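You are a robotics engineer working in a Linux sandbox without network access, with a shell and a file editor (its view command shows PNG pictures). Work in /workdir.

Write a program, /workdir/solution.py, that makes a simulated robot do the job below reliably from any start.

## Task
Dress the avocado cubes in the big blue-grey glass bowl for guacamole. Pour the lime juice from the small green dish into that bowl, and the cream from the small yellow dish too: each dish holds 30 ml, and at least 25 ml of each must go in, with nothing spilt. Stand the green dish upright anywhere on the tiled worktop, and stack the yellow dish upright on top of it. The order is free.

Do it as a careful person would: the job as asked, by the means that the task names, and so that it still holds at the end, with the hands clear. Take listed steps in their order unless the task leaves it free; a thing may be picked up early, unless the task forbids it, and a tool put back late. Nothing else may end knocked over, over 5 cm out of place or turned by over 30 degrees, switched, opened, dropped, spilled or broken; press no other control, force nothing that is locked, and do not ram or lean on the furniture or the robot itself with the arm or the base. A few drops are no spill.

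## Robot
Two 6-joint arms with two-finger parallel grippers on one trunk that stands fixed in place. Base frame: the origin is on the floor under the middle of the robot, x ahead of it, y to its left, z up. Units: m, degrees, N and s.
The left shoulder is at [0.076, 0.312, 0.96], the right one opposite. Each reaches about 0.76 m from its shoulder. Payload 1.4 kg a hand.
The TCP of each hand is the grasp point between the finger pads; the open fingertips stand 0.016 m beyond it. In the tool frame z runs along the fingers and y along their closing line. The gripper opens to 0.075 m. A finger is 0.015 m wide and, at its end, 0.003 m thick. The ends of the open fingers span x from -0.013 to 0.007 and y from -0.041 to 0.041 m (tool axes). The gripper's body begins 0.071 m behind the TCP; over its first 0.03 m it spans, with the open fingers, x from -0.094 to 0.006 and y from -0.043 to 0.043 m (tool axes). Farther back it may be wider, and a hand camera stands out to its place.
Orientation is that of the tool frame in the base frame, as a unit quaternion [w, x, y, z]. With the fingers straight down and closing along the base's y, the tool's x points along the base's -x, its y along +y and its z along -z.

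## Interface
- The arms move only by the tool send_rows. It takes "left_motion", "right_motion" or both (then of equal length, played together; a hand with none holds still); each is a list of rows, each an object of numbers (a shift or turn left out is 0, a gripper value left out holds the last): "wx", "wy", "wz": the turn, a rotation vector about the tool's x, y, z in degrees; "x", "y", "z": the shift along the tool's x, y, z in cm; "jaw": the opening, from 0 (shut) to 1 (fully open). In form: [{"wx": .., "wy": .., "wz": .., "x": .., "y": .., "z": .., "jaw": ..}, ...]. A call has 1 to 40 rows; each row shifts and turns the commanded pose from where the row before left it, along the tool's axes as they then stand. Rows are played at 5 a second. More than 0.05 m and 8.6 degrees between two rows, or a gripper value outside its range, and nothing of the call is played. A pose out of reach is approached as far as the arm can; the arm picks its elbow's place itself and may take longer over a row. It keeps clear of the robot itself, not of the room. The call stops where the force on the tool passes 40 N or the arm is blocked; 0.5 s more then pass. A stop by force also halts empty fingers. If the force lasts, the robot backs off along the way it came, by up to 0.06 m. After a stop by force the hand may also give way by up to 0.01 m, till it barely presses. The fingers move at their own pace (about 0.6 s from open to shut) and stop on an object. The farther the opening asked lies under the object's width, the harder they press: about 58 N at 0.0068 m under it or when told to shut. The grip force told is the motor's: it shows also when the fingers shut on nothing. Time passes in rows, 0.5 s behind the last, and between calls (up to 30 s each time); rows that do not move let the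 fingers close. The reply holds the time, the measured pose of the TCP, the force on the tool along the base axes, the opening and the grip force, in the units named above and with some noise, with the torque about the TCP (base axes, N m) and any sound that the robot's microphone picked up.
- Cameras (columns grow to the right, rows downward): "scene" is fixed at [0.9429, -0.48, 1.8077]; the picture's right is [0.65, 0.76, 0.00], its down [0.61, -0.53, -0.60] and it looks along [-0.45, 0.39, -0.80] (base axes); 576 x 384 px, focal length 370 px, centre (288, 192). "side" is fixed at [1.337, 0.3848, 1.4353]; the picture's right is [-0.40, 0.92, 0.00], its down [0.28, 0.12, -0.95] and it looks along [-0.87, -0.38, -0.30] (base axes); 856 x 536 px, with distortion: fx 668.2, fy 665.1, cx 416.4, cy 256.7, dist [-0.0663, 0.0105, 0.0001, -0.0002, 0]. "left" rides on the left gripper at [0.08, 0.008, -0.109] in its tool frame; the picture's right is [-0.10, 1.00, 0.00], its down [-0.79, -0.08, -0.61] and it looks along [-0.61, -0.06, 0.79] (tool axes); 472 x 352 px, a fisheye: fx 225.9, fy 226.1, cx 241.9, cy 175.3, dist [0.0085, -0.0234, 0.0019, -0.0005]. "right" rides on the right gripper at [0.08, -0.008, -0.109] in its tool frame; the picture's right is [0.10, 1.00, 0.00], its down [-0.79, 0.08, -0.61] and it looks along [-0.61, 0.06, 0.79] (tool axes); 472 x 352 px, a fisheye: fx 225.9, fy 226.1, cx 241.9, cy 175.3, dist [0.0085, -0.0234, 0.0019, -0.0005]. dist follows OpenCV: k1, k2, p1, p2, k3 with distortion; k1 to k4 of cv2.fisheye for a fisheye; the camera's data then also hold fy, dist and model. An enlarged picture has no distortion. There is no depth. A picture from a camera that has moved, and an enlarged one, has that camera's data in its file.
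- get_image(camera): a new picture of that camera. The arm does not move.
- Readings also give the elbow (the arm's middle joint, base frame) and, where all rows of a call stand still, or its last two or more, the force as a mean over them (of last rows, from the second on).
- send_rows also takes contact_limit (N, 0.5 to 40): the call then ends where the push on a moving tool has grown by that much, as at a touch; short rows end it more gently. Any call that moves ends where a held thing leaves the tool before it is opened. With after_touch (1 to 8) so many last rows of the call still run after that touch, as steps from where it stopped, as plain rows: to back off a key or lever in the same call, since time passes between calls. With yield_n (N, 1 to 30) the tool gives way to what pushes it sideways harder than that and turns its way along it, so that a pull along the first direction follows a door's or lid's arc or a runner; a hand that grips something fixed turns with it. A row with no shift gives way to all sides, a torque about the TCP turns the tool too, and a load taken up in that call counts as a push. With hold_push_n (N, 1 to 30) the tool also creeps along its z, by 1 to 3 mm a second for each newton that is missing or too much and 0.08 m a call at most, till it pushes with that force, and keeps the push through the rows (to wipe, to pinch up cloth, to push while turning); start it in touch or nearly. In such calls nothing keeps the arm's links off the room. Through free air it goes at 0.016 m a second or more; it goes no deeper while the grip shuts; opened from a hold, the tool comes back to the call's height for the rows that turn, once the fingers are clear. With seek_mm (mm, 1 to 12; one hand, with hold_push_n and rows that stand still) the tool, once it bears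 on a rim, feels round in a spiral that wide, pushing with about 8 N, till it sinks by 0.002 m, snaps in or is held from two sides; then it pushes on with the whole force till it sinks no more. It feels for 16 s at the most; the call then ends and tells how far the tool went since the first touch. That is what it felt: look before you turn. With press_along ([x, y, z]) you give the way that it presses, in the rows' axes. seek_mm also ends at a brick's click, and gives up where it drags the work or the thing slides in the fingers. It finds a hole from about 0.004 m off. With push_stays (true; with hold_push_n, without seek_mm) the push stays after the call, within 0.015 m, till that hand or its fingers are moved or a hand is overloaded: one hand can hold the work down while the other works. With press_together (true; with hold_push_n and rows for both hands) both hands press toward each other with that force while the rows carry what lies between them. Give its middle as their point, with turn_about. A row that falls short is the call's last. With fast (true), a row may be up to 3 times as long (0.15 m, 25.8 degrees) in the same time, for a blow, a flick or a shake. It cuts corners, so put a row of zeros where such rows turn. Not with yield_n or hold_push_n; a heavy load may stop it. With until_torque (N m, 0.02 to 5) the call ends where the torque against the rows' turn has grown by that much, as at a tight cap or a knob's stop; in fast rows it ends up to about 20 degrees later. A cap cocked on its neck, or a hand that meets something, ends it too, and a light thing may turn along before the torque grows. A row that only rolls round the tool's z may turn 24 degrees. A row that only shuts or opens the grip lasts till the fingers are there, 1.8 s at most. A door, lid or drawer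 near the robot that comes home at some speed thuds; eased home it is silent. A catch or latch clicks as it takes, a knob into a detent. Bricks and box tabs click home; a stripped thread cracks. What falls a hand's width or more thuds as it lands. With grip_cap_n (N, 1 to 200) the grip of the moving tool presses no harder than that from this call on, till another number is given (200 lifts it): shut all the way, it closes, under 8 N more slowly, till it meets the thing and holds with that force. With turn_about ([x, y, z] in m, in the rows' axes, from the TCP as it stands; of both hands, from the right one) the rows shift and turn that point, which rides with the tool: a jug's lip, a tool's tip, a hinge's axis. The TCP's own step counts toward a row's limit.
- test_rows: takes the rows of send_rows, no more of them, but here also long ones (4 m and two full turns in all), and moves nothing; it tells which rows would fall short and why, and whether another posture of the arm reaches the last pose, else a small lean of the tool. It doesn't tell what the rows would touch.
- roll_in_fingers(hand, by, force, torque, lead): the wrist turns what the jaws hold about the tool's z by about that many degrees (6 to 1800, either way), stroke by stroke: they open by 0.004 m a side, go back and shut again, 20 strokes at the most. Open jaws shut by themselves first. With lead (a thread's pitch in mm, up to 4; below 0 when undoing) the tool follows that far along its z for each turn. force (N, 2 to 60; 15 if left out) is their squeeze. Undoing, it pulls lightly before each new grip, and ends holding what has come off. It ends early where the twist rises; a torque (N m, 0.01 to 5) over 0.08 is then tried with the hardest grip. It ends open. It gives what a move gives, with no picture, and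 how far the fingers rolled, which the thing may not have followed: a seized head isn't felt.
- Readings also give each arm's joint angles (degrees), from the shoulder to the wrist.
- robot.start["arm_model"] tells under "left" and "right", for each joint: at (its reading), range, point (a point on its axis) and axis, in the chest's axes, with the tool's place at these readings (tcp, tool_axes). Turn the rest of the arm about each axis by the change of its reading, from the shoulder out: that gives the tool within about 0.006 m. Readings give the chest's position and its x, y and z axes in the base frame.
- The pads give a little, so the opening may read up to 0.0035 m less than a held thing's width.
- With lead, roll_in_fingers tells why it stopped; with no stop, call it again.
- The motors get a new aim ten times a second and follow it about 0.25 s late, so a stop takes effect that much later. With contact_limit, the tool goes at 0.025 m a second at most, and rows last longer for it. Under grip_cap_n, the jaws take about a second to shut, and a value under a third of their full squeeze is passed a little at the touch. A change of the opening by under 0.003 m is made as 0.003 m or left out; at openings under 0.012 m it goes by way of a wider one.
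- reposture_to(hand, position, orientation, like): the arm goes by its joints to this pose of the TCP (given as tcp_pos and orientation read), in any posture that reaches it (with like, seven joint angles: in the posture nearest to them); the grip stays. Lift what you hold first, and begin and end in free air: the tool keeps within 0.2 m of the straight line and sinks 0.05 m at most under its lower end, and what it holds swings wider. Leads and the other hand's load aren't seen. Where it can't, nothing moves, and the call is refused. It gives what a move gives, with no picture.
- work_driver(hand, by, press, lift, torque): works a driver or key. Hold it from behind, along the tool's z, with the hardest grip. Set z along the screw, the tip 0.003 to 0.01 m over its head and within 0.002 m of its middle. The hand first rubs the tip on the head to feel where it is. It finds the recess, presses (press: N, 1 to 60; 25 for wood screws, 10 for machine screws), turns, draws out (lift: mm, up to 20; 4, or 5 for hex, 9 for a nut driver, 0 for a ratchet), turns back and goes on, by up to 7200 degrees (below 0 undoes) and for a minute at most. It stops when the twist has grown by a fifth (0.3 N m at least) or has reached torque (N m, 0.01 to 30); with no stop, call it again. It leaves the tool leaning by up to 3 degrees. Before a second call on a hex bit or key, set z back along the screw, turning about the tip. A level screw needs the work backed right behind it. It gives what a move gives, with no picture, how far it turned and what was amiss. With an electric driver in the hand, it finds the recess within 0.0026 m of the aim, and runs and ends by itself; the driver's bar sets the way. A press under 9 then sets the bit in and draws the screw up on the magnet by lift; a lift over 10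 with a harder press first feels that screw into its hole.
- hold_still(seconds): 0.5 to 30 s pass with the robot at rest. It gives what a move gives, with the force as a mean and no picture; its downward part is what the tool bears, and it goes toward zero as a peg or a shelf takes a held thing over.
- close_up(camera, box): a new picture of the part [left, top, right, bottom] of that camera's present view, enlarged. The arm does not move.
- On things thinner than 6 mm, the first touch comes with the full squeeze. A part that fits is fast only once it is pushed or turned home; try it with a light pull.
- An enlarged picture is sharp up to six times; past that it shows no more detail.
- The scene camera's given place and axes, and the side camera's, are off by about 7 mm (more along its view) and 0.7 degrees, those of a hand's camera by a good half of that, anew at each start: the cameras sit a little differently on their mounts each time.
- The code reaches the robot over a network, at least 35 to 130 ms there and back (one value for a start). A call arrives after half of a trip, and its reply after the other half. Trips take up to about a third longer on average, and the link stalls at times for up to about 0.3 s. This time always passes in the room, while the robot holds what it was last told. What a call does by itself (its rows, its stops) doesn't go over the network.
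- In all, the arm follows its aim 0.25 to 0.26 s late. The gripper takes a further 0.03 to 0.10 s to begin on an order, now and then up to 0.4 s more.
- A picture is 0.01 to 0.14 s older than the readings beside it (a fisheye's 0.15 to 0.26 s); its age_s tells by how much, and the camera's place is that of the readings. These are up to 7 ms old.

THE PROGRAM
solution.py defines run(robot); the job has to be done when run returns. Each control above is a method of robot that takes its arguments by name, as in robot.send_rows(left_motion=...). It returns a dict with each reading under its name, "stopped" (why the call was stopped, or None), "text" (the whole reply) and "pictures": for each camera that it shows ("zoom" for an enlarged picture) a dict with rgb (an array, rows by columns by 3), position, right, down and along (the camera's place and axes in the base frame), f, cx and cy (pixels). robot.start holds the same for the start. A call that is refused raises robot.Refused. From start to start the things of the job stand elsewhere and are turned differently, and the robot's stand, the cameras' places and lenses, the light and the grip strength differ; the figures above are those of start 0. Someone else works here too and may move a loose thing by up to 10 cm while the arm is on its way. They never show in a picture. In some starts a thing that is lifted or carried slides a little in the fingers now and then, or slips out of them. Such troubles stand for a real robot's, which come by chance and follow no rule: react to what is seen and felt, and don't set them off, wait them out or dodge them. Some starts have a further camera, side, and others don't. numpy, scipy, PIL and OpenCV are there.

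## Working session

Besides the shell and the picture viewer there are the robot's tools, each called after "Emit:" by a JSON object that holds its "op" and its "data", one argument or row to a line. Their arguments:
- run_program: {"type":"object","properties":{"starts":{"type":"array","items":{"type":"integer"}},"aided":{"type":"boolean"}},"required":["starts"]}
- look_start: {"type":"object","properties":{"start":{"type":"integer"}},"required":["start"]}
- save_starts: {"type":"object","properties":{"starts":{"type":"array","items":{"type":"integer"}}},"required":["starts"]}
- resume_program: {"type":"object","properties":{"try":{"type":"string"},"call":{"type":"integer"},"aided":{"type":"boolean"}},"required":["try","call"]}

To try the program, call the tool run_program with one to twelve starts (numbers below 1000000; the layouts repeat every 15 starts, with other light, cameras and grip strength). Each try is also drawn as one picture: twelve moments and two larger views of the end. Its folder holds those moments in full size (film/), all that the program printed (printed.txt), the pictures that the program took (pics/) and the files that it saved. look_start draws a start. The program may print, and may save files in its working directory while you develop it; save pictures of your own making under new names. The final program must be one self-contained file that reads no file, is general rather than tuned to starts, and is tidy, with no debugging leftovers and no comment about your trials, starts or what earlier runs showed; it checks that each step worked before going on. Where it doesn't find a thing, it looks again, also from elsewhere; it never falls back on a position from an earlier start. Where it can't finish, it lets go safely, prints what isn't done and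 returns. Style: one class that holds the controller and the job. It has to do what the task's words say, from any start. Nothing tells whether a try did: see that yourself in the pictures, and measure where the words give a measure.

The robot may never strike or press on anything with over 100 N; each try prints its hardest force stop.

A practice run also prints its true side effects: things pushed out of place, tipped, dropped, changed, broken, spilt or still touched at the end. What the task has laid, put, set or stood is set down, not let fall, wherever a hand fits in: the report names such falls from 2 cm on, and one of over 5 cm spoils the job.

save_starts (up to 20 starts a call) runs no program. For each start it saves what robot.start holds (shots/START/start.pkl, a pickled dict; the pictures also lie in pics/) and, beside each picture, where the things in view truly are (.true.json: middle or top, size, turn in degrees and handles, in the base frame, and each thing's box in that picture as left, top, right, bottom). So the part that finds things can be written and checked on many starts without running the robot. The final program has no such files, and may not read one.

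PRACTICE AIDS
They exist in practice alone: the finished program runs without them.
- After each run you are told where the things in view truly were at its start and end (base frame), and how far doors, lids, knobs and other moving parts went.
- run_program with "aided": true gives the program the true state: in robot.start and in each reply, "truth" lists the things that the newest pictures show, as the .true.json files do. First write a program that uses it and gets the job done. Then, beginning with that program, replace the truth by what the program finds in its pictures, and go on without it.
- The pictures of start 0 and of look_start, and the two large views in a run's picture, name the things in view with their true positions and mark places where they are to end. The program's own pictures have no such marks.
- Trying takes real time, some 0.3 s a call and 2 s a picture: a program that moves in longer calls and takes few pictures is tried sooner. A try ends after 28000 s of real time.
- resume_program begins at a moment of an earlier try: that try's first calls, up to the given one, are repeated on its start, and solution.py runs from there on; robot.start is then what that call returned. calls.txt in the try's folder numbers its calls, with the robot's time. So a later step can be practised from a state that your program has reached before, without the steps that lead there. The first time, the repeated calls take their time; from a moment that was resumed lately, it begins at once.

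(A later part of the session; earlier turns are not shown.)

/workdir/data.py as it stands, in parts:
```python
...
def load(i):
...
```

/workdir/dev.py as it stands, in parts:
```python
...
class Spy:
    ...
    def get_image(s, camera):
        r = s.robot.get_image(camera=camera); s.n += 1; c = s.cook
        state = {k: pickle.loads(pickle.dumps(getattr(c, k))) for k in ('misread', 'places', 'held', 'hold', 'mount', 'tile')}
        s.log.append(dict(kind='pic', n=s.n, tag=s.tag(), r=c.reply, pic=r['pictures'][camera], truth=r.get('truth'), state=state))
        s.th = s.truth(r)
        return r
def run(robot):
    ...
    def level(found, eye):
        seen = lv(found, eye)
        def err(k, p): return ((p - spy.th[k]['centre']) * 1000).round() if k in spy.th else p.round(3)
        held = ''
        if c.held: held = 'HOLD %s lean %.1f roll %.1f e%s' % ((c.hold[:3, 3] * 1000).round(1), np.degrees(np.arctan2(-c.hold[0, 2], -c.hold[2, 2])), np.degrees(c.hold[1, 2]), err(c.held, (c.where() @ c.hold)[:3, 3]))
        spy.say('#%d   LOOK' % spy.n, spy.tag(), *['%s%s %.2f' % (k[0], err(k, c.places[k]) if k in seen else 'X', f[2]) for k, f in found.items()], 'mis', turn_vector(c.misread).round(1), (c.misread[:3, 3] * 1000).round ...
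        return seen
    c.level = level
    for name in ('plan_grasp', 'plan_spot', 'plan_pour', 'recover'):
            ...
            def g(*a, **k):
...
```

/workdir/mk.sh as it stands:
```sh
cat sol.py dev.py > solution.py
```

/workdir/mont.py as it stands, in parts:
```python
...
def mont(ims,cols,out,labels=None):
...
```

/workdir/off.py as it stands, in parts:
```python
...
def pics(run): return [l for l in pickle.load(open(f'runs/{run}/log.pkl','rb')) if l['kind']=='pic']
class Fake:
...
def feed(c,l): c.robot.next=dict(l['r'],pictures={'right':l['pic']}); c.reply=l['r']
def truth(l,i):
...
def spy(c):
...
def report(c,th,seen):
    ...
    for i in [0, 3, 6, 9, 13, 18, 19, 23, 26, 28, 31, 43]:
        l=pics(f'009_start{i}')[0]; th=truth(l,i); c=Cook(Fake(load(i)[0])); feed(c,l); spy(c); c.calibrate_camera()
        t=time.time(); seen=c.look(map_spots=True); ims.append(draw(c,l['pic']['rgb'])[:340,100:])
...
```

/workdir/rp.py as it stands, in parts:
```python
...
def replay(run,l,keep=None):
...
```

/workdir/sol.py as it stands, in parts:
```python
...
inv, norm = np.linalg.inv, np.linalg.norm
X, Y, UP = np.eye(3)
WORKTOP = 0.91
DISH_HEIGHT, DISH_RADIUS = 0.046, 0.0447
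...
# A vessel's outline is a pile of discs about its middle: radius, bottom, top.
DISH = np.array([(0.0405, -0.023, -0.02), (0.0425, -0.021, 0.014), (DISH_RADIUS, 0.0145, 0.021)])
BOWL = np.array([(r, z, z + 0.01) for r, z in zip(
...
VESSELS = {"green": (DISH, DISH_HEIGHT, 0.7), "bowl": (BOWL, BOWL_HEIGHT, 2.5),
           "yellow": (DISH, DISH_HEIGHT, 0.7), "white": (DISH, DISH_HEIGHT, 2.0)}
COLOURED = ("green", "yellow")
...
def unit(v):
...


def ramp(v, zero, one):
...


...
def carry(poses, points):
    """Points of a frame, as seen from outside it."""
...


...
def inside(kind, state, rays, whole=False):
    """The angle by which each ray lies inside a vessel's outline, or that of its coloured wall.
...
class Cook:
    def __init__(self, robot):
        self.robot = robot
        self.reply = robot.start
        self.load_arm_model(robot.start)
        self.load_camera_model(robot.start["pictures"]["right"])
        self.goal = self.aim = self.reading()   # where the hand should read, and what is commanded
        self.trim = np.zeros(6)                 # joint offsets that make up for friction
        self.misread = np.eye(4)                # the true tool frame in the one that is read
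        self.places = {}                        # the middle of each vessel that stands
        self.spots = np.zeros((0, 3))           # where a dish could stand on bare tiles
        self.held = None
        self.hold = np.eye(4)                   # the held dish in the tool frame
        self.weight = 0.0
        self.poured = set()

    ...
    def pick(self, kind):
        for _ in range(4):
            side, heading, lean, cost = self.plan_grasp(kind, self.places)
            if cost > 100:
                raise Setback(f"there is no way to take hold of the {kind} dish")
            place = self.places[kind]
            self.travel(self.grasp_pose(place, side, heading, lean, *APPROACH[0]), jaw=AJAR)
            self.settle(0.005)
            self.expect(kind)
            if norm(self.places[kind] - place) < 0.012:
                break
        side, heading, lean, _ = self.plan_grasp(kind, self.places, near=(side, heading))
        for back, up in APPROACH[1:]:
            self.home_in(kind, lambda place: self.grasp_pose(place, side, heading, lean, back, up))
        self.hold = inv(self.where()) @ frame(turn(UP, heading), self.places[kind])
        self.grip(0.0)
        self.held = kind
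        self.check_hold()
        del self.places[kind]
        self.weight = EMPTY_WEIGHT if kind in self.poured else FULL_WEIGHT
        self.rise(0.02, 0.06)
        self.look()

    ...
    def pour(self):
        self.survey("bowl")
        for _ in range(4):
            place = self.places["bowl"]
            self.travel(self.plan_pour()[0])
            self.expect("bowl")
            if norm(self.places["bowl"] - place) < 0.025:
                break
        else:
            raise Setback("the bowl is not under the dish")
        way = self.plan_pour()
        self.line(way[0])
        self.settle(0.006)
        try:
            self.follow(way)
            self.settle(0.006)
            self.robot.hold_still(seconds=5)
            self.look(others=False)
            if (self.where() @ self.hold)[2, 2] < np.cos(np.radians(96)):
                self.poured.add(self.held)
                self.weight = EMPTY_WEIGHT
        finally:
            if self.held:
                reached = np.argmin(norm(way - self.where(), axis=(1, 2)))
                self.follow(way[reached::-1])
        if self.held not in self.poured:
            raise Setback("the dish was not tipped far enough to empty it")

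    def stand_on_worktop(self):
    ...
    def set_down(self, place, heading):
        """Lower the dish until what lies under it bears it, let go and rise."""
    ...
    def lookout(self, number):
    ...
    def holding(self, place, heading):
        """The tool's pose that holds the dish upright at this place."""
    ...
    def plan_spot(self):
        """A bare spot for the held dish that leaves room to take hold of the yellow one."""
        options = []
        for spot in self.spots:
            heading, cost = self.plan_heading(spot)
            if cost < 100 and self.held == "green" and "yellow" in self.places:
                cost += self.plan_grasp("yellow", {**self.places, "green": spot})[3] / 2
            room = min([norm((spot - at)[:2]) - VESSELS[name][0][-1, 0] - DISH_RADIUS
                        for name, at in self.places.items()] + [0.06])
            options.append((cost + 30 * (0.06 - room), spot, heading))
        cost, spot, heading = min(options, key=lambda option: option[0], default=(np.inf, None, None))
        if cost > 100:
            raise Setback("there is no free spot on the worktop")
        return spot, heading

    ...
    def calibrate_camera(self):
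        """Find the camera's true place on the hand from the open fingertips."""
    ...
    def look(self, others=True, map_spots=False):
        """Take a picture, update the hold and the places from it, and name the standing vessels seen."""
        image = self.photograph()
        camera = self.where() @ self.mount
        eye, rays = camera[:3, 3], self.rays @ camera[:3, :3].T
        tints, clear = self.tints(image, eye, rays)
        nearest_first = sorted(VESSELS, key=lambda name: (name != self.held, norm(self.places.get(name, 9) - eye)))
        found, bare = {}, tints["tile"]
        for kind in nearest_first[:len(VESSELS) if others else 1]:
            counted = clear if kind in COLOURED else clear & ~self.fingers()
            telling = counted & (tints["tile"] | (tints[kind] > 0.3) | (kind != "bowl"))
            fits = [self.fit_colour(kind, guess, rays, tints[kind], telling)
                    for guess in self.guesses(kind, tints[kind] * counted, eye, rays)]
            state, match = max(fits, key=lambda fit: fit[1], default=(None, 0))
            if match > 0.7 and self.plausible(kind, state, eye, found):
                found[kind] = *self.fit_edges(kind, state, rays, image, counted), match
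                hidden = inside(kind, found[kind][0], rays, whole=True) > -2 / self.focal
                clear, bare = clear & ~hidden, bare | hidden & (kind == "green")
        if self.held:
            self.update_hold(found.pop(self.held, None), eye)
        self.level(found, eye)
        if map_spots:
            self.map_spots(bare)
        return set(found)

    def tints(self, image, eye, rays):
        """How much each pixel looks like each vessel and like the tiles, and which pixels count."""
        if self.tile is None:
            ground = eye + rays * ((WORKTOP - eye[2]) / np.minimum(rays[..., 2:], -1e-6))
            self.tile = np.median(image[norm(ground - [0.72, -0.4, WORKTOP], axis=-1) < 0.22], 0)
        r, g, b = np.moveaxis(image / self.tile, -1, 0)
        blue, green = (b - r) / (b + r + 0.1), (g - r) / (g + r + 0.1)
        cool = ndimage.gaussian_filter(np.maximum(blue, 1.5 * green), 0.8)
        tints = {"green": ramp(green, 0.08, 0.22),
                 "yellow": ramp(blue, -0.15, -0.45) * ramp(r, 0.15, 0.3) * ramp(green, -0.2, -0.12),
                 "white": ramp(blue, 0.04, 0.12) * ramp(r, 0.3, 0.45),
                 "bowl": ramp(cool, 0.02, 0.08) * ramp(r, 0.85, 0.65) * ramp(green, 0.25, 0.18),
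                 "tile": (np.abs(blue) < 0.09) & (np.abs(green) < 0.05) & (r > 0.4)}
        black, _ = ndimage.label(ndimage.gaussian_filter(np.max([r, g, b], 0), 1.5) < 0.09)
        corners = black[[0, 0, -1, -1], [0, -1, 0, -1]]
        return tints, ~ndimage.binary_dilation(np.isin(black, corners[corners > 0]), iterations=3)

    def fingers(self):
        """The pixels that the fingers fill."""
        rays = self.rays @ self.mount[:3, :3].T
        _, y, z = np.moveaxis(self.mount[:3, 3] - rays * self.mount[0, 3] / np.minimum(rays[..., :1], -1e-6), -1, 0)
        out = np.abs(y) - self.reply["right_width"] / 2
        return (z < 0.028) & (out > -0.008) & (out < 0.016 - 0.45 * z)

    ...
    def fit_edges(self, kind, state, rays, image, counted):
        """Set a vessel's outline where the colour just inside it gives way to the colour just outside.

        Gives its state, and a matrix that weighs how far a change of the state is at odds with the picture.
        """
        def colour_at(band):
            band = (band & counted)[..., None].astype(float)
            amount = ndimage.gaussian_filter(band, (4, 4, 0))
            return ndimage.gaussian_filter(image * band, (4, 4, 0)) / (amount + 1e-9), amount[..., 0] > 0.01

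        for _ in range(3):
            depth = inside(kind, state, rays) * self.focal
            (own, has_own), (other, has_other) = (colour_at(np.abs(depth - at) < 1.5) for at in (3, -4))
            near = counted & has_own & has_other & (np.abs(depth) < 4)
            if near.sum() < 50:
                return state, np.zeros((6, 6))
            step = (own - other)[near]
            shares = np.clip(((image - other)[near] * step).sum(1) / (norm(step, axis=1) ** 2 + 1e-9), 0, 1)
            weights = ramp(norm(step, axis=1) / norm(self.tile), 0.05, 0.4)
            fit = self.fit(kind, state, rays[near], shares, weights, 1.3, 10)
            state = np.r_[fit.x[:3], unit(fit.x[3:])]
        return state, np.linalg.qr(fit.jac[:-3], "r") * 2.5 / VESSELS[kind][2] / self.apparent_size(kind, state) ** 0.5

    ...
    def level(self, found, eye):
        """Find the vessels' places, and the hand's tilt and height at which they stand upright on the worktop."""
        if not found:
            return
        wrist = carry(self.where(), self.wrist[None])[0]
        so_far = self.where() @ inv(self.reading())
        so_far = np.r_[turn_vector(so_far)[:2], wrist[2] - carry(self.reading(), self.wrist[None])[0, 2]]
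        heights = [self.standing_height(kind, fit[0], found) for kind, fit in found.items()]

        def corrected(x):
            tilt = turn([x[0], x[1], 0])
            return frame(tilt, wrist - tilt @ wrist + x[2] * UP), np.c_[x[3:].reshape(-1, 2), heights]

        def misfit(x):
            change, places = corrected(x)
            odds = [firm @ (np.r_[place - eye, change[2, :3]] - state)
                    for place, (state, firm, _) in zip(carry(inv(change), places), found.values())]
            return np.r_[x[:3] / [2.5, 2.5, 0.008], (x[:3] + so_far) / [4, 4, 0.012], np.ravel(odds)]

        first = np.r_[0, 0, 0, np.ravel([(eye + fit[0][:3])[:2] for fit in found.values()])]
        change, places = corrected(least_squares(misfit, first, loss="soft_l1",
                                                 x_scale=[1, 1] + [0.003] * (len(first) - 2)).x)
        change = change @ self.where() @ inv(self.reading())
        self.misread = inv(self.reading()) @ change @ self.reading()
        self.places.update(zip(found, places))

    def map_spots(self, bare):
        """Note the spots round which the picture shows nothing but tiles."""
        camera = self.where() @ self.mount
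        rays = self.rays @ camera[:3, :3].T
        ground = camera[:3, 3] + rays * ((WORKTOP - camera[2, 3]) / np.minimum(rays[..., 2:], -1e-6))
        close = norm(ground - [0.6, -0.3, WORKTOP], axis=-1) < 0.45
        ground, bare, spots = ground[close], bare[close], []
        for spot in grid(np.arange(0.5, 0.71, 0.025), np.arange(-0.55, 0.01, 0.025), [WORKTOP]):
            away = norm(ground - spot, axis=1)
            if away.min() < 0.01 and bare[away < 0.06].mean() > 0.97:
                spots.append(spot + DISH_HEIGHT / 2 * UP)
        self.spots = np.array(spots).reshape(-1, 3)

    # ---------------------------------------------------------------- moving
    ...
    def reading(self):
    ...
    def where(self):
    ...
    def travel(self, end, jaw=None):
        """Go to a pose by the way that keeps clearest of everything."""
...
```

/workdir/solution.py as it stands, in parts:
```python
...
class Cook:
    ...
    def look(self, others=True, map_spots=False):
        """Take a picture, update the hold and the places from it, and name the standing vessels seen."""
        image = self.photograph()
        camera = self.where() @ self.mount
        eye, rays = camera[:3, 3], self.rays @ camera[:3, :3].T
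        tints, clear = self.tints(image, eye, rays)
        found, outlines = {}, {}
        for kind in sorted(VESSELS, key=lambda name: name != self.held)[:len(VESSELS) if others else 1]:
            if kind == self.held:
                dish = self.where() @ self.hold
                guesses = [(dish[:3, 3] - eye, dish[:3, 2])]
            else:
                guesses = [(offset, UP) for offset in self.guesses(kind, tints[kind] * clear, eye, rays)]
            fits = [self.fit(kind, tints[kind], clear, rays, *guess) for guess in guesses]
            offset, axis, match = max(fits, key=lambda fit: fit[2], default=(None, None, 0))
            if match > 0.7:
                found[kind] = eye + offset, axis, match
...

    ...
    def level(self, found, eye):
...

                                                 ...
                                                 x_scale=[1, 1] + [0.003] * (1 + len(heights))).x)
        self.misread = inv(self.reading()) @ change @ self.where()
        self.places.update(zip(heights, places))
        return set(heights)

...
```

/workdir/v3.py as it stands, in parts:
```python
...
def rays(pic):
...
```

View /workdir/view/a.png

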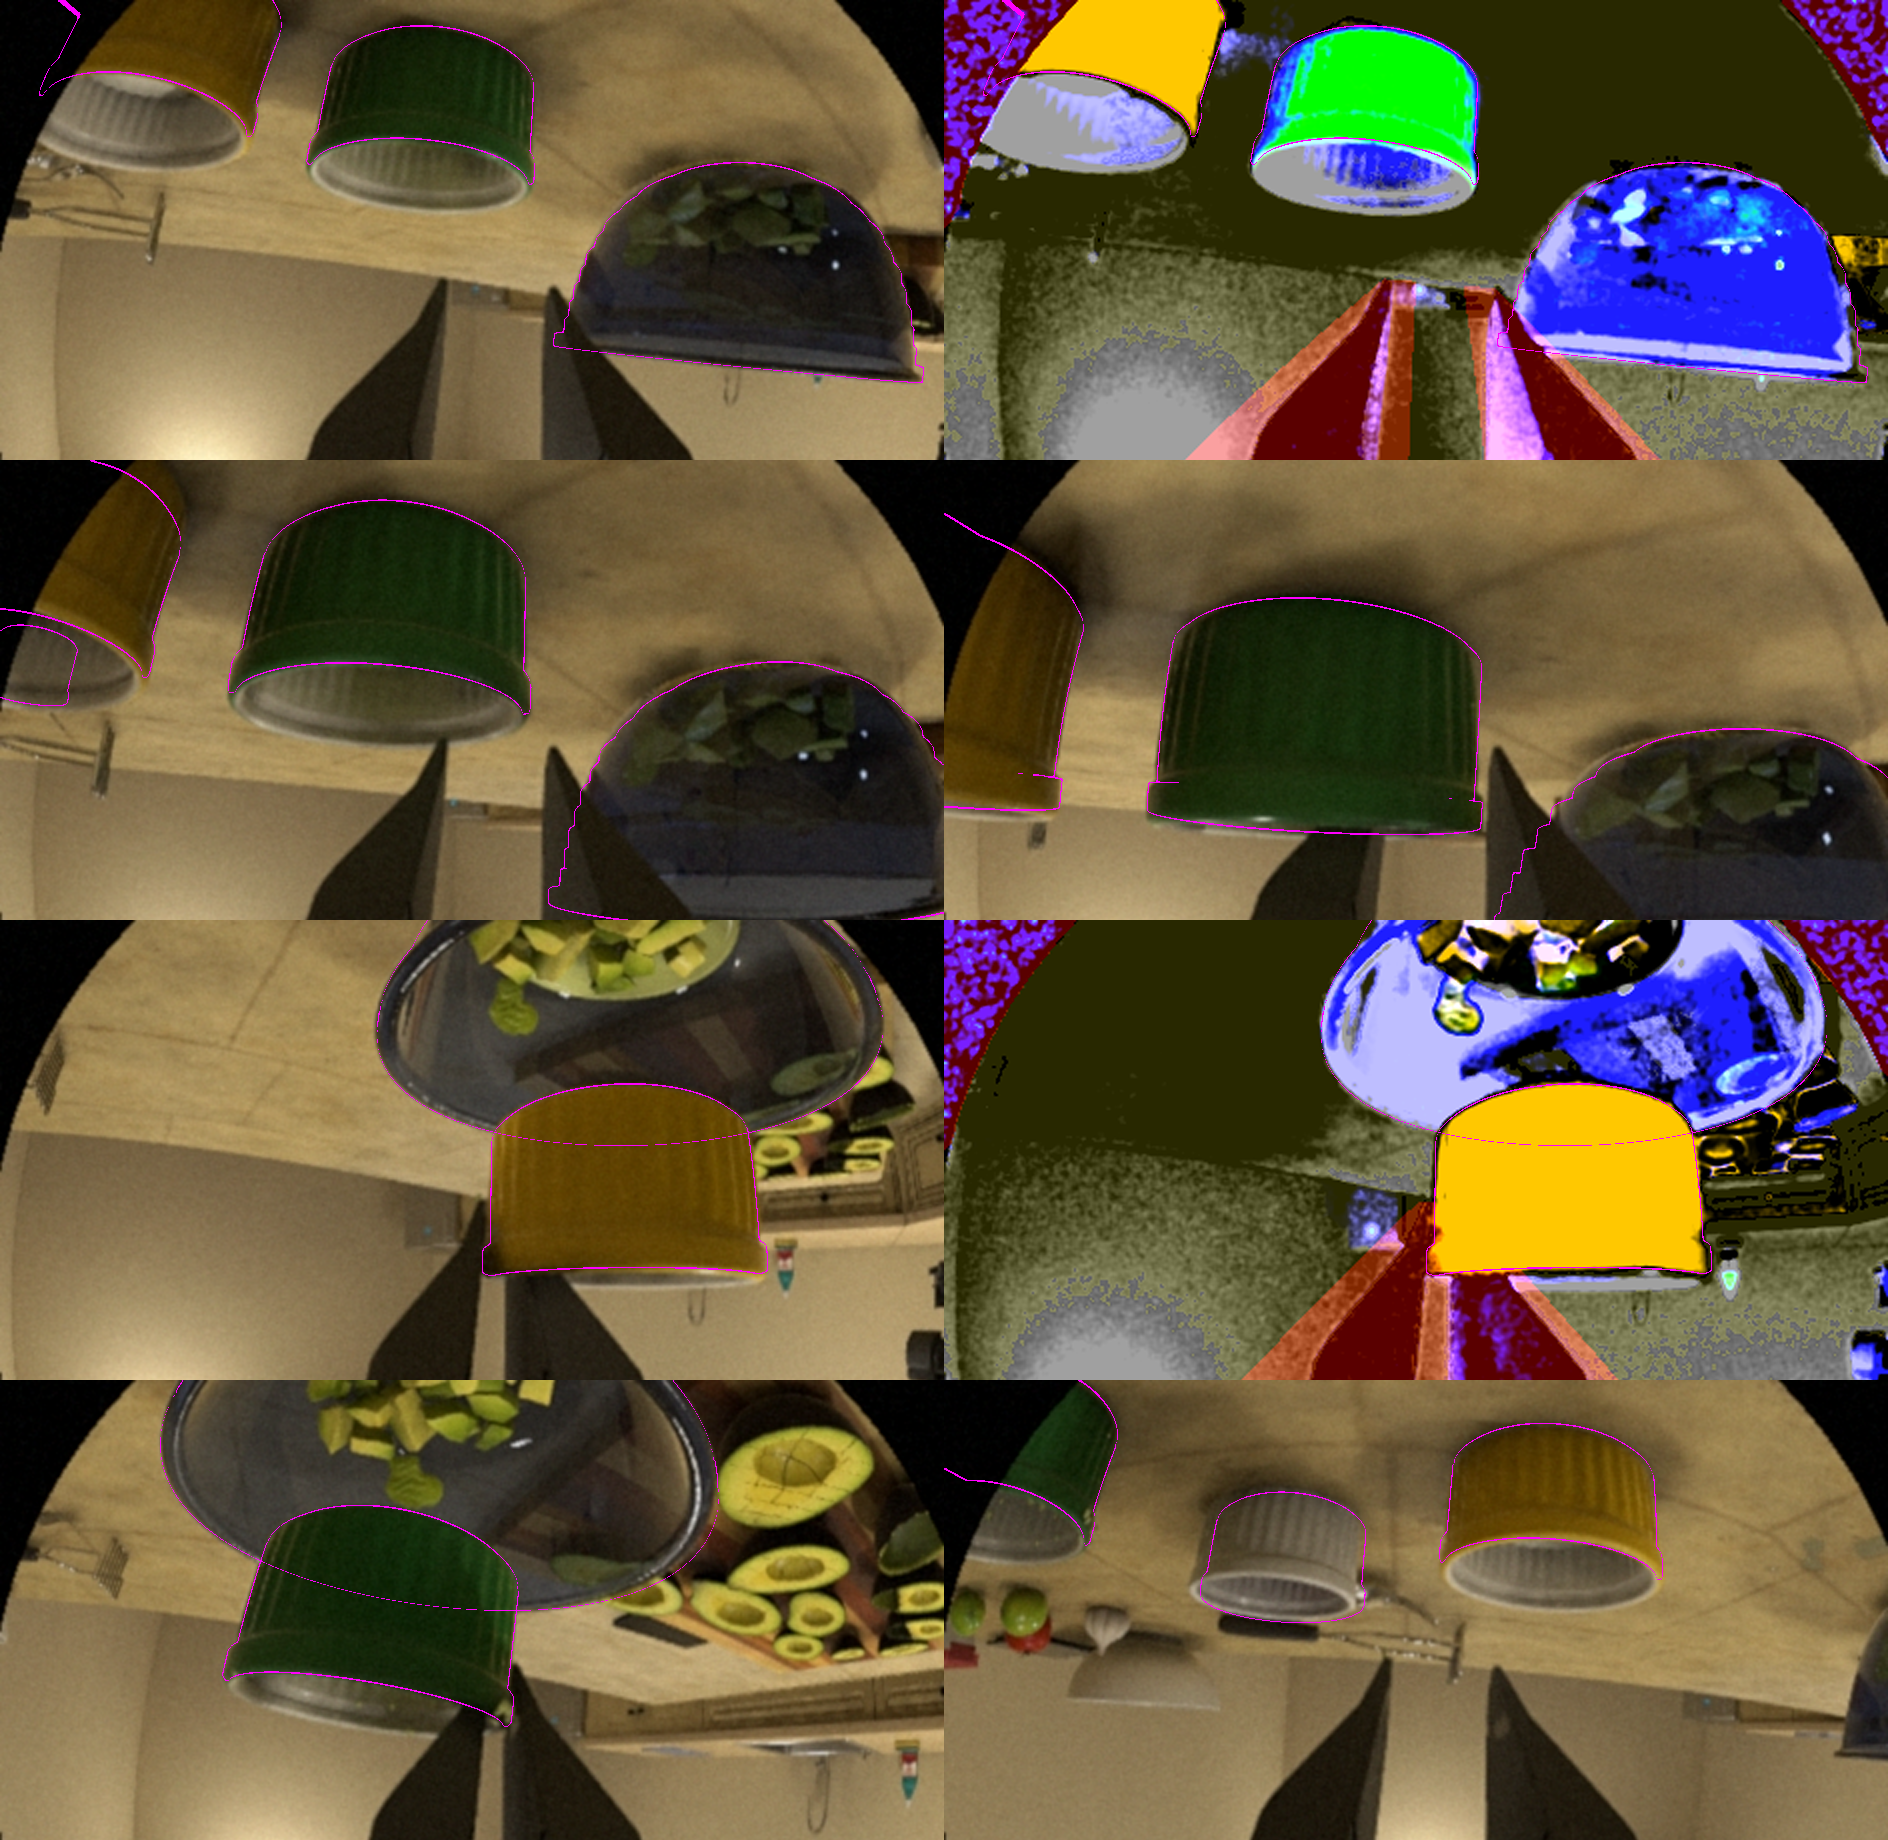

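```bash
cd /workdir && python - <<'EOF'
s=open('sol.py').read()
s=s.replace('''            counted = clear if kind in COLOURED else clear & ~self.fingers()
            telling = counted & (tints["tile"] | (tints[kind] > 0.3) | (kind != "bowl"))
''','''            telling = clear & (tints["tile"] | (tints[kind] > 0.3) | (kind != "bowl"))
''').replace("tints[kind] * counted, eye","tints[kind] * clear, eye").replace("self.fit_edges(kind, state, rays, image, counted), match","self.fit_edges(kind, state, rays, image, clear), match")
s=s.replace("return tints, ~ndimage.binary_dilation(np.isin(black, corners[corners > 0]), iterations=3)","return tints, ~ndimage.binary_dilation(np.isin(black, corners[corners > 0]), iterations=3) & ~self.fingers()")
s=s.replace("return (z < 0.028) & (out > -0.008) & (out < 0.016 - 0.45 * z)","return (z < 0.029) & (out > -0.004) & (out < 0.013 - 0.33 * z)")
open('sol.py','w').write(s)
EOF
cat > zm.py <<'EOF'
from rp import *
run=sys.argv[1]; P={l['n']:l for l in pics(run)}; ims=[]
for a in sys.argv[2:]:
    n,k=a.split(':'); k={x[0]:x for x in VESSELS}[k]; l=P[int(n)]; c=replay(run,l); c.misread=np.eye(4); c.places={}; seen=c.look(); print(n,report(c,truth(l,int(run.split('start')[1])),seen))
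    D=c.rays@c.cam[:3,:3].T; v=inside(k,c.found[k][0],D)*c.focal; w=inside(k,c.found[k][0],D,True)*c.focal
    ys,xs=np.nonzero(w>-6); cy,cx=(ys.min()+ys.max())//2,(xs.min()+xs.max())//2; h=max(np.ptp(ys),np.ptp(xs))//2+2
    sl=np.s_[max(cy-h,0):cy+h,max(cx-h,0):cx+h]; f=560/(2*h)
    im=cv2.resize(np.clip(l['pic']['rgb'][sl]*1.3,0,255).astype(np.uint8),None,fx=f,fy=f,interpolation=cv2.INTER_CUBIC); v=cv2.resize(v[sl],None,fx=f,fy=f); im[abs(v)<0.6/f]=[255,0,255]
    fm=cv2.resize(c.fingers()[sl].astype(float),None,fx=f,fy=f); im[abs(fm-0.5)<0.15]=[0,255,255]
    o=np.zeros((560,560,3),np.uint8); o[:im.shape[0],:im.shape[1]]=im[:560,:560]; ims.append(o)
mont(ims,3,'view/a.png')
EOF
python zm.py 011_start1 7:y 87:y 95:y 7:g 14:g 43:g
```

```text
7 g[ 6. -2.  0.] a[2.4 1.7] r8 0.93 | b[11.  3.  0.] a[0.4 0.6] r7 0.89 | y[ 3. -1.  0.] a[ 7.5 -0.1] r13 0.94 | w a[-3.1  2.8] r0 0.81 | mis [-0.4 -0.8  0.5] [-2.  2.  1.]
87 g[3. 1. 0.] a[-1.2  1.7] r-10 0.86 | y[ 1. -0.  0.] a[ 5.2 -0.2] r3 0.96 | w[18.  3.  0.] a[-1.9  2.4] r7 0.79 | mis [ 0.1 -0.2 -0.2] [-1. -0. -0.]
95 y[-7.  3.  0.] a[-2.7  0.7] r1 0.98 | mis [-0.5  2.6  0.5] [ 4.  2. -5.]
7 g[ 6. -2.  0.] a[2.4 1.7] r8 0.93 | b[11.  3.  0.] a[0.4 0.6] r7 0.89 | y[ 3. -1.  0.] a[ 7.5 -0.1] r13 0.94 | w a[-3.1  2.8] r0 0.81 | mis [-0.4 -0.8  0.5] [-2.  2.  1.]
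14 g[ 5. -1.  0.] a[0.5 0.6] r2 0.96 | y[2. 0. 0.] a[ 4.2 -3.6] r5 0.95 | w a[-1.7  2.4] r0 0.77 | mis [-0.5 -0.3  0.6] [-1.  2.  0.]
43 g[4. 0. 0.] a[1.5 0. ] r1 0.90 | y[6. 1. 0.] a[ 1.8 -0.7] r3 0.89 | mis [ 0.5 -1.  -0.7] [-3. -2.  1.]
```

View /workdir/view/a.png

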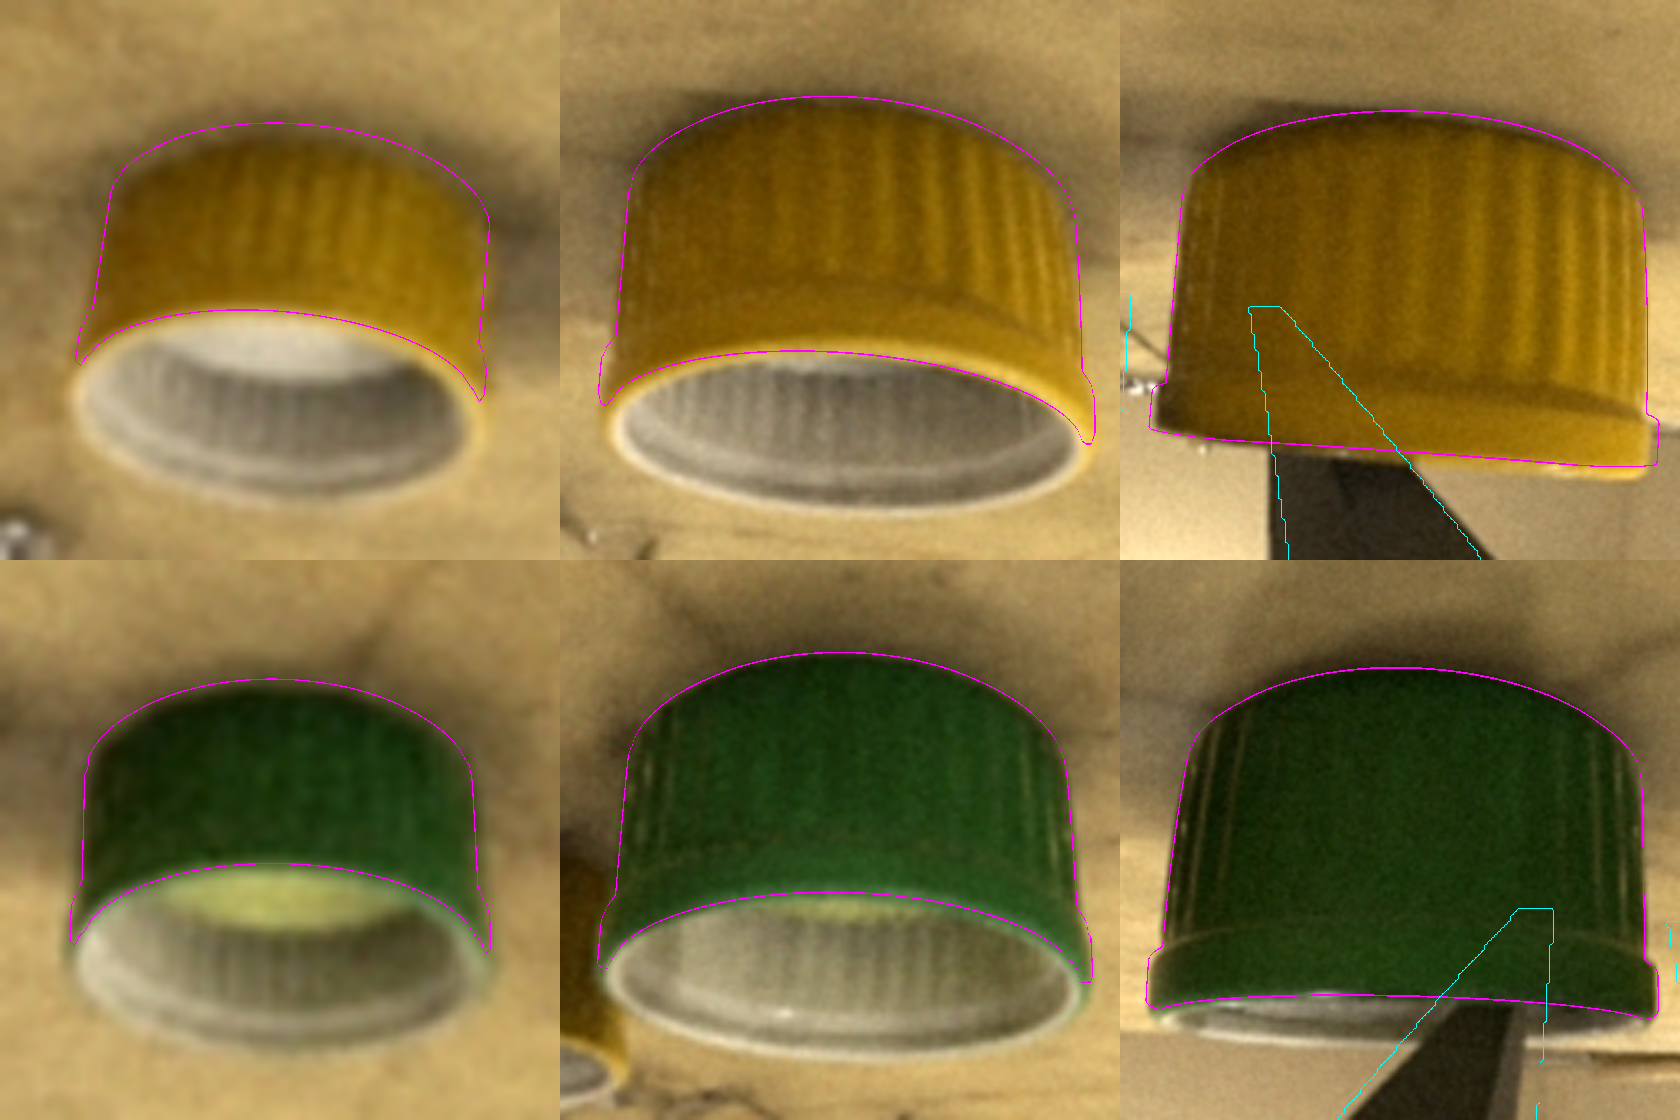

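```bash
cd /workdir && python - <<'EOF'
s=open('sol.py').read()
s=s.replace("DISH = np.array([(0.0405, -0.023, -0.02), (0.0425, -0.021, 0.014),","DISH = np.array([(0.041, -0.023, -0.02), (0.043, -0.021, 0.0145),")
s=s.replace('''        for _ in range(3):
            depth = inside(kind''','''        image = image / self.tile
        image = image - 0.75 * image.mean(-1, keepdims=True)       # shadows count for less than hue
        for _ in range(3):
            depth = inside(kind''')
s=s.replace("weights = ramp(norm(step, axis=1) / norm(self.tile), 0.05, 0.4)","weights = ramp(norm(step, axis=1), 0.03, 0.25)")
open('sol.py','w').write(s)
EOF
cat > st.py <<'EOF'
from rp import *
from multiprocessing import Pool
def one(a):
    run,n=a; i=int(run.split('start')[1]); L=pics(run)
    if n is None:
        l=L[0]; c=Cook(Fake(load(i)[0])); feed(c,l); spy(c); c.calibrate_camera()
    else:
        l={l['n']:l for l in L}[n]; c=replay(run,l); c.misread=np.eye(4); c.places={}
    th=truth(l,i); seen=c.look(); ch=c.where()@c.mount@inv(c.cam); out=[]
    for k in seen:
        st=c.found[k][0]; ax=ch[:3,:3]@st[3:]; rad=unit(st[:3]*[1,1,0]); p=carry(ch,(c.eye+st[:3])[None])[0]
        out.append((k,np.degrees(ax@rad),np.degrees(ax@np.cross(UP,rad)),(p-c.places[k])@unit(st[:3])*1000,c.found[k][2],*((c.places[k]-th[k]-(c.places['green']-th['green']))[:2]*1000 if k in th and 'green' in seen else (0,0)),norm(st[:3])))
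    return a,out,report(c,th,seen)
jobs=[(f'009_start{i}',None) for i in [0, 3, 6, 9, 13, 18, 19, 23, 26, 28, 31, 43]]+[('011_start1',n) for n in (7,11,14,17,20,33,43,81,87)]
R=Pool(4).map(one,jobs)
if len(sys.argv)>1:
    for a,o,r in R: print(a[0][4:],r)
for k in VESSELS:
    v=np.array([o[1:] for a,O,r in R for o in O if o[0]==k]); print(k,len(v),'axis rad/tan, range, match, rel xy, dist',np.median(v,0).round(2),v.std(0).round(2))
EOF
nproc; time python st.py v
```

```text
2
start0 g[ 4. -2.  0.] a[0.3 1.9] r9 0.96 | b[9. 3. 0.] a[-0.6  1.5] r5 0.94 | y[ 7. -6.  0.] a[2.8 0.8] r14 0.96 | w a[-3.1  3. ] r0 0.78 | mis [-0.8  0.9  1.1] [ 2.  3. -1.]
start3 g[12. -7.  0.] a[3.2 0.2] r9 0.94 | b[22. -4.  0.] a[ 2.9 -0.2] r12 0.94 | y[  9. -11.   0.] a[ 5.1 -1.1] r11 0.96 | w a[0.7 1.9] r0 0.80 | mis [-0.  -2.8  0. ] [-12.   0.  -1.]
start6 g[-2. 11.  0.] a[-1.5  0.5] r2 0.97 | b[-8. 12.  0.] a[-2.2  0.2] r-0 0.93 | y[ 3. 14.  0.] a[ 3.  -0.3] r5 0.72 | w a[-4.   2.8] r0 0.87 | mis [-0.1  2.5  0.2] [13.  1.  2.]
start9 g[10.  2.  0.] a[2.5 0.6] r12 0.95 | b[10.  5.  0.] a[1.1 0.5] r7 0.94 | y[14.  1.  0.] a[ 4.1 -0.8] r16 0.95 | w a[-1.1  2.8] r0 0.86 | mis [-0.3 -1.2  0.4] [-6.  1. -1.]
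start13 g[-2.  2.  0.] a[-1.5  0.6] r4 0.95 | b[-2.  4.  0.] a[-2.1  0.4] r2 0.94 | y[4. 0. 0.] a[ 1.5 -0.6] r10 0.77 | w a[-4.   2.9] r0 0.89 | mis [-0.3  2.2  0.4] [ 8.  1. -1.]
start18 g[11. -7.  0.] a[3.1 0.5] r10 0.93 | b[21. -4.  0.] a[2.6 0.4] r11 0.94 | y[ 10. -11.   0.] a[ 4.5 -1.1] r12 0.97 | w a[-0.5  2.1] r0 0.82 | mis [-0.2 -2.3  0.3] [-11.   1.  -1.]
start19 g[-4. 13.  0.] a[-0.7  1.5] r3 0.96 | b[-9. 14.  0.] a[-0.4  2. ] r-3 0.93 | y[ 4. 16.  0.] a[2.6 1.4] r10 0.95 | w a[-3.8  2.8] r0 0.77 | mis [-0.8  0.3  1.2] [-1.  3. -2.]
start23 g[  1. -10.   0.] a[-1.4  0.3] r3 0.97 | b[13. -5.  0.] a[-0.8 -0.3] r4 0.94 | y[ -3. -17.   0.] a[ 2.3 -0.4] r7 0.97 | w a[-3.5  1.7] r0 0.80 | mis [ 0.1  1.3 -0.1] [ 5. -0. -0.]
start26 g[-3. -5.  0.] a[-1.  -1.6] r4 0.96 | b[ 0. -1.  0.] a[-1.4 -1.9] r3 0.94 | y[-2. -5.  0.] a[ 0.6 -2.5] r5 0.97 | w a[-4.  -0.9] r0 0.82 | mis [ 1.   2.  -1.5] [ 8. -4. -0.]
start28 g[-3.  4.  0.] a[-0.9  0.4] r3 0.96 | b[-3.  6.  0.] a[-1.6  0.6] r1 0.94 | y[2. 4. 0.] a[ 2.3 -0.8] r4 0.78 | w a[-3.7  2.5] r0 0.91 | mis [-0.3  2.   0.5] [8. 1. 0.]
start31 g[ 8. -4.  0.] a[1.7 0.9] r15 0.94 | b[13.  0.  0.] a[0.6 0.2] r6 0.95 | y[ 9. -5.  0.] a[ 3.  -0.2] r11 0.96 | w a[-2.8  2.5] r0 0.79 | mis [-0.2 -0.3  0.2] [-2.  1. -1.]
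start43 g[-1.  3.  0.] a[-0.8  0.1] r7 0.94 | b[-3.  5.  0.] a[-2.2  0.2] r3 0.93 | y[5. 2. 0.] a[ 2.2 -0.8] r7 0.72 | w a[-4.4  2.7] r0 0.90 | mis [-0.2  2.3  0.3] [ 8.  1. -1.]
start1 g[ 9. -3.  0.] a[1.5 0.8] r11 0.93 | b[12.  2.  0.] a[0.8 0.6] r7 0.89 | y[ 9. -4.  0.] a[ 1.5 -0. ] r12 0.94 | w a[-1.9  1.9] r0 0.80 | mis [-0.2 -0.6  0.3] [-4.  1. -2.]
start1 g[2. 1. 0.] a[0.3 0.4] r4 0.92 | b[3. 3. 0.] a[-0.4 -1.3] r6 0.96 | y[5. 2. 0.] a[-0.6  0.9] r-4 0.95 | mis [ 0.1  0.2 -0.1] [-2. -0. -2.]
start1 g[ 0. -0.  0.] a[-0.   0.3] r2 0.95 | y[-1.  0.  0.] a[ 0.9 -1.3] r2 0.96 | w a[0.7 0.9] r0 0.80 | mis [-0.1  0.6  0.2] [ 1.  0. -1.]
start1 g[3. 1. 0.] a[1.7 0.1] r4 0.94 | b[7. 4. 0.] a[-0.1 -0.4] r8 0.95 | y[3. 1. 0.] a[0.1 0.2] r2 0.91 | w a[-1.3  1.1] r0 0.98 | mis [-0.1 -0.3  0.2] [-2.  0. -0.]
start1 g[3. 2. 0.] a[1. 1.] r3 0.91 | b[ 9. 11.  0.] a[-2.5  0.4] r19 0.95 | y[3. 3. 0.] a[-0.2  0.2] r1 0.93 | mis [-0.2 -0.7  0.2] [-3.  1. -1.]
start1 g[3. 6. 0.] a[-0.1 -0. ] r3 0.91 | y[2. 7. 0.] a[1.1 0.5] r-2 0.86 | mis [-0.3 -1.   0.2] [-4.  1.  0.]
start1 g[4. 2. 0.] a[ 1. -0.] r2 0.90 | y[4. 2. 0.] a[0.9 0.4] r-0 0.89 | mis [ 0.1 -1.1 -0.3] [-3. -1.  1.]
start1 g[ 8. -7.  0.] a[ 2.6 -1.4] r12 0.94 | b[12.  1.  0.] a[0.8 0.8] r7 0.91 | y[11. -4.  0.] a[2.1 0.2] r13 0.94 | w a[-1.7  1.4] r0 0.83 | mis [-0.1 -0.8  0.2] [-4.  0. -1.]
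start1 g[-1.  8.  0.] a[-0.3  1.9] r-9 0.86 | y[2. 4. 0.] a[0.9 0.8] r4 0.97 | w[3. 6. 0.] a[-2.1  2.7] r2 0.78 | mis [-0.6  0.1  0.7] [-0.  2. -0.]
green 21 axis rad/tan, range, match, rel xy, dist [0.79 0.2  1.81 0.94 0.   0.   0.39] [0.82 0.27 2.3  0.03 0.   0.   0.11]
bowl 17 axis rad/tan, range, match, rel xy, dist [ 0.21 -0.07 -1.39  0.94  3.44  3.32  0.39] [0.46 0.69 3.06 0.02 4.85 2.08 0.06]
yellow 21 axis rad/tan, range, match, rel xy, dist [ 2.56 -0.17  1.4   0.95  1.4  -0.3   0.46] [1.75 0.31 3.27 0.08 2.94 2.35 0.14]
white 17 axis rad/tan, range, match, rel xy, dist [ -2.72   0.56 -10.67   0.82   0.     0.     0.5 ] [0.87 0.44 5.82 0.06 0.96 0.46 0.08]
real	0m22.842s
user	0m42.111s
sys	0m1.848s
```

```bash
cd /workdir && cat > sp.py <<'EOF'
from rp import *
ims=[]
for run,n in [('011_start1',7),('009_start6',None),('009_start3',None),('009_start23',None)]:
    i=int(run.split('start')[1]); L=pics(run)
    if n is None: l=L[0]; c=Cook(Fake(load(i)[0])); feed(c,l); spy(c); c.calibrate_camera()
    else: l={l['n']:l for l in L}[n]; c=replay(run,l)
    ms=c.map_spots; B={}
    def m(b): B['b']=b; ms(b)
    c.map_spots=m; c.look(map_spots=True)
    cam=c.where()@c.mount; D=c.rays@cam[:3,:3].T; g=cam[:3,3]+D*((WORKTOP-cam[2,3])/np.minimum(D[...,2:],-1e-6))
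    from scipy.spatial import cKDTree
    xs,ys=np.meshgrid(np.arange(1.0,0.3,-0.002),np.arange(0.15,-0.8,-0.002),indexing='ij')
    d,ix=cKDTree(g[...,:2].reshape(-1,2)).query(np.c_[xs.ravel(),ys.ravel()],distance_upper_bound=0.02); ok=np.isfinite(d); ix[~ok]=0
    im=l['pic']['rgb'].reshape(-1,3)[ix]*ok[:,None]; im=im.reshape(*xs.shape,3).astype(np.uint8); b=(B['b'].ravel()[ix]&ok).reshape(xs.shape)
    im2=(im*np.where(b,1,0.3)[...,None]).astype(np.uint8)
    for s in c.spots: cv2.circle(im2,(int((0.15-s[1])/0.002),int((1-s[0])/0.002)),2,(255,0,255),-1)
    for k,p in c.places.items(): cv2.circle(im,(int((0.15-p[1])/0.002),int((1-p[0])/0.002)),int(VESSELS[k][0][-1,0]/0.002),(0,255,255),1)
    ims+=[im,im2]
mont(ims,4,'view/a.png')
EOF
python sp.py
```

```text
(no output)
```

View /workdir/view/a.png

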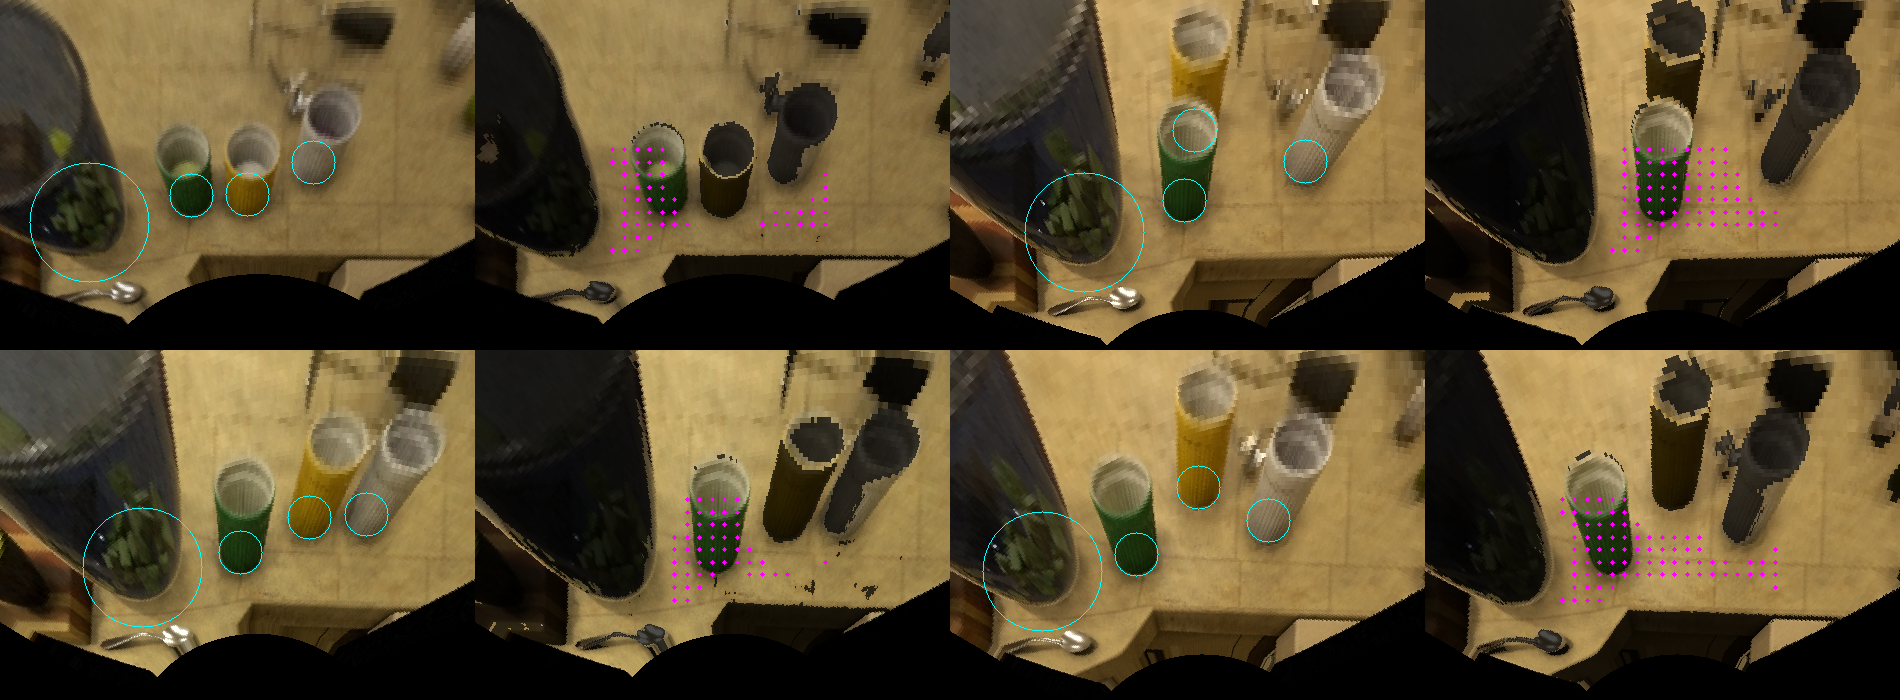

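```bash
cd /workdir && python - <<'EOF'
s=open('sol.py').read()
def rep(a,b):
    global s
    assert s.count(a)==1,(a,s.count(a)); s=s.replace(a,b)
rep("            if norm(self.places[kind] - place) < 0.012:\n                break\n","            if norm(self.places[kind] - place) < 0.025:\n                break\n")
rep("        del self.places[kind]\n","        self.origin = np.r_[self.places.pop(kind)[:2], WORKTOP + DISH_HEIGHT / 2]\n")
rep("        self.held = None\n        self.hold =","        self.held = None\n        self.origin = None                      # where the held dish was picked up\n        self.hold =")
rep("for spot in self.spots:\n            heading","for spot in [self.origin, *self.spots]:\n            heading")
rep("options.append((cost + 30 * (0.06 - room), spot, heading))","options.append((cost + 30 * (0.06 - room) + (norm(spot - self.origin) / 0.1) ** 2, spot, heading))")
rep("min(options, key=lambda option: option[0], default=(np.inf, None, None))","min(options, key=lambda option: option[0])")
rep("bare[away < 0.06].mean() > 0.97","bare[away < 0.068].mean() > 0.98")
rep("self.spots = np.zeros((0, 3))           #","self.spots = []                         #")
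rep("ground, bare, spots = ground[close], bare[close], []","ground, bare, self.spots = ground[close], bare[close], []")
rep("                spots.append(spot + DISH_HEIGHT / 2 * UP)\n        self.spots = np.array(spots).reshape(-1, 3)\n","                self.spots.append(spot + DISH_HEIGHT / 2 * UP)\n")
rep("""            if self.held:
                self.stand_on_worktop()
            self.travel(self.lookout(0))""","""            if self.held:
                spot, heading = self.plan_spot()
                self.travel(self.holding(spot + 0.05 * UP, heading))
                self.set_down(spot, heading)
            self.travel(self.lookout(0))""")
rep("""        change = change @ self.where() @ inv(self.reading())
        self.misread = inv(self.reading()) @ change @ self.reading()
""","""        self.misread = inv(self.reading()) @ change @ self.where()
""")
open('sol.py','w').write(s)
d=open('dev.py').read()
d=d.replace("        seen = lv(found, eye)\n","        lv(found, eye); seen = set(found)\n").replace("        return seen\n","")
d=d.replace("'mount', 'tile')","'mount', 'tile', 'origin')")
open('dev.py','w').write(d)
EOF
sh mk.sh
```

```text
(no output)
```

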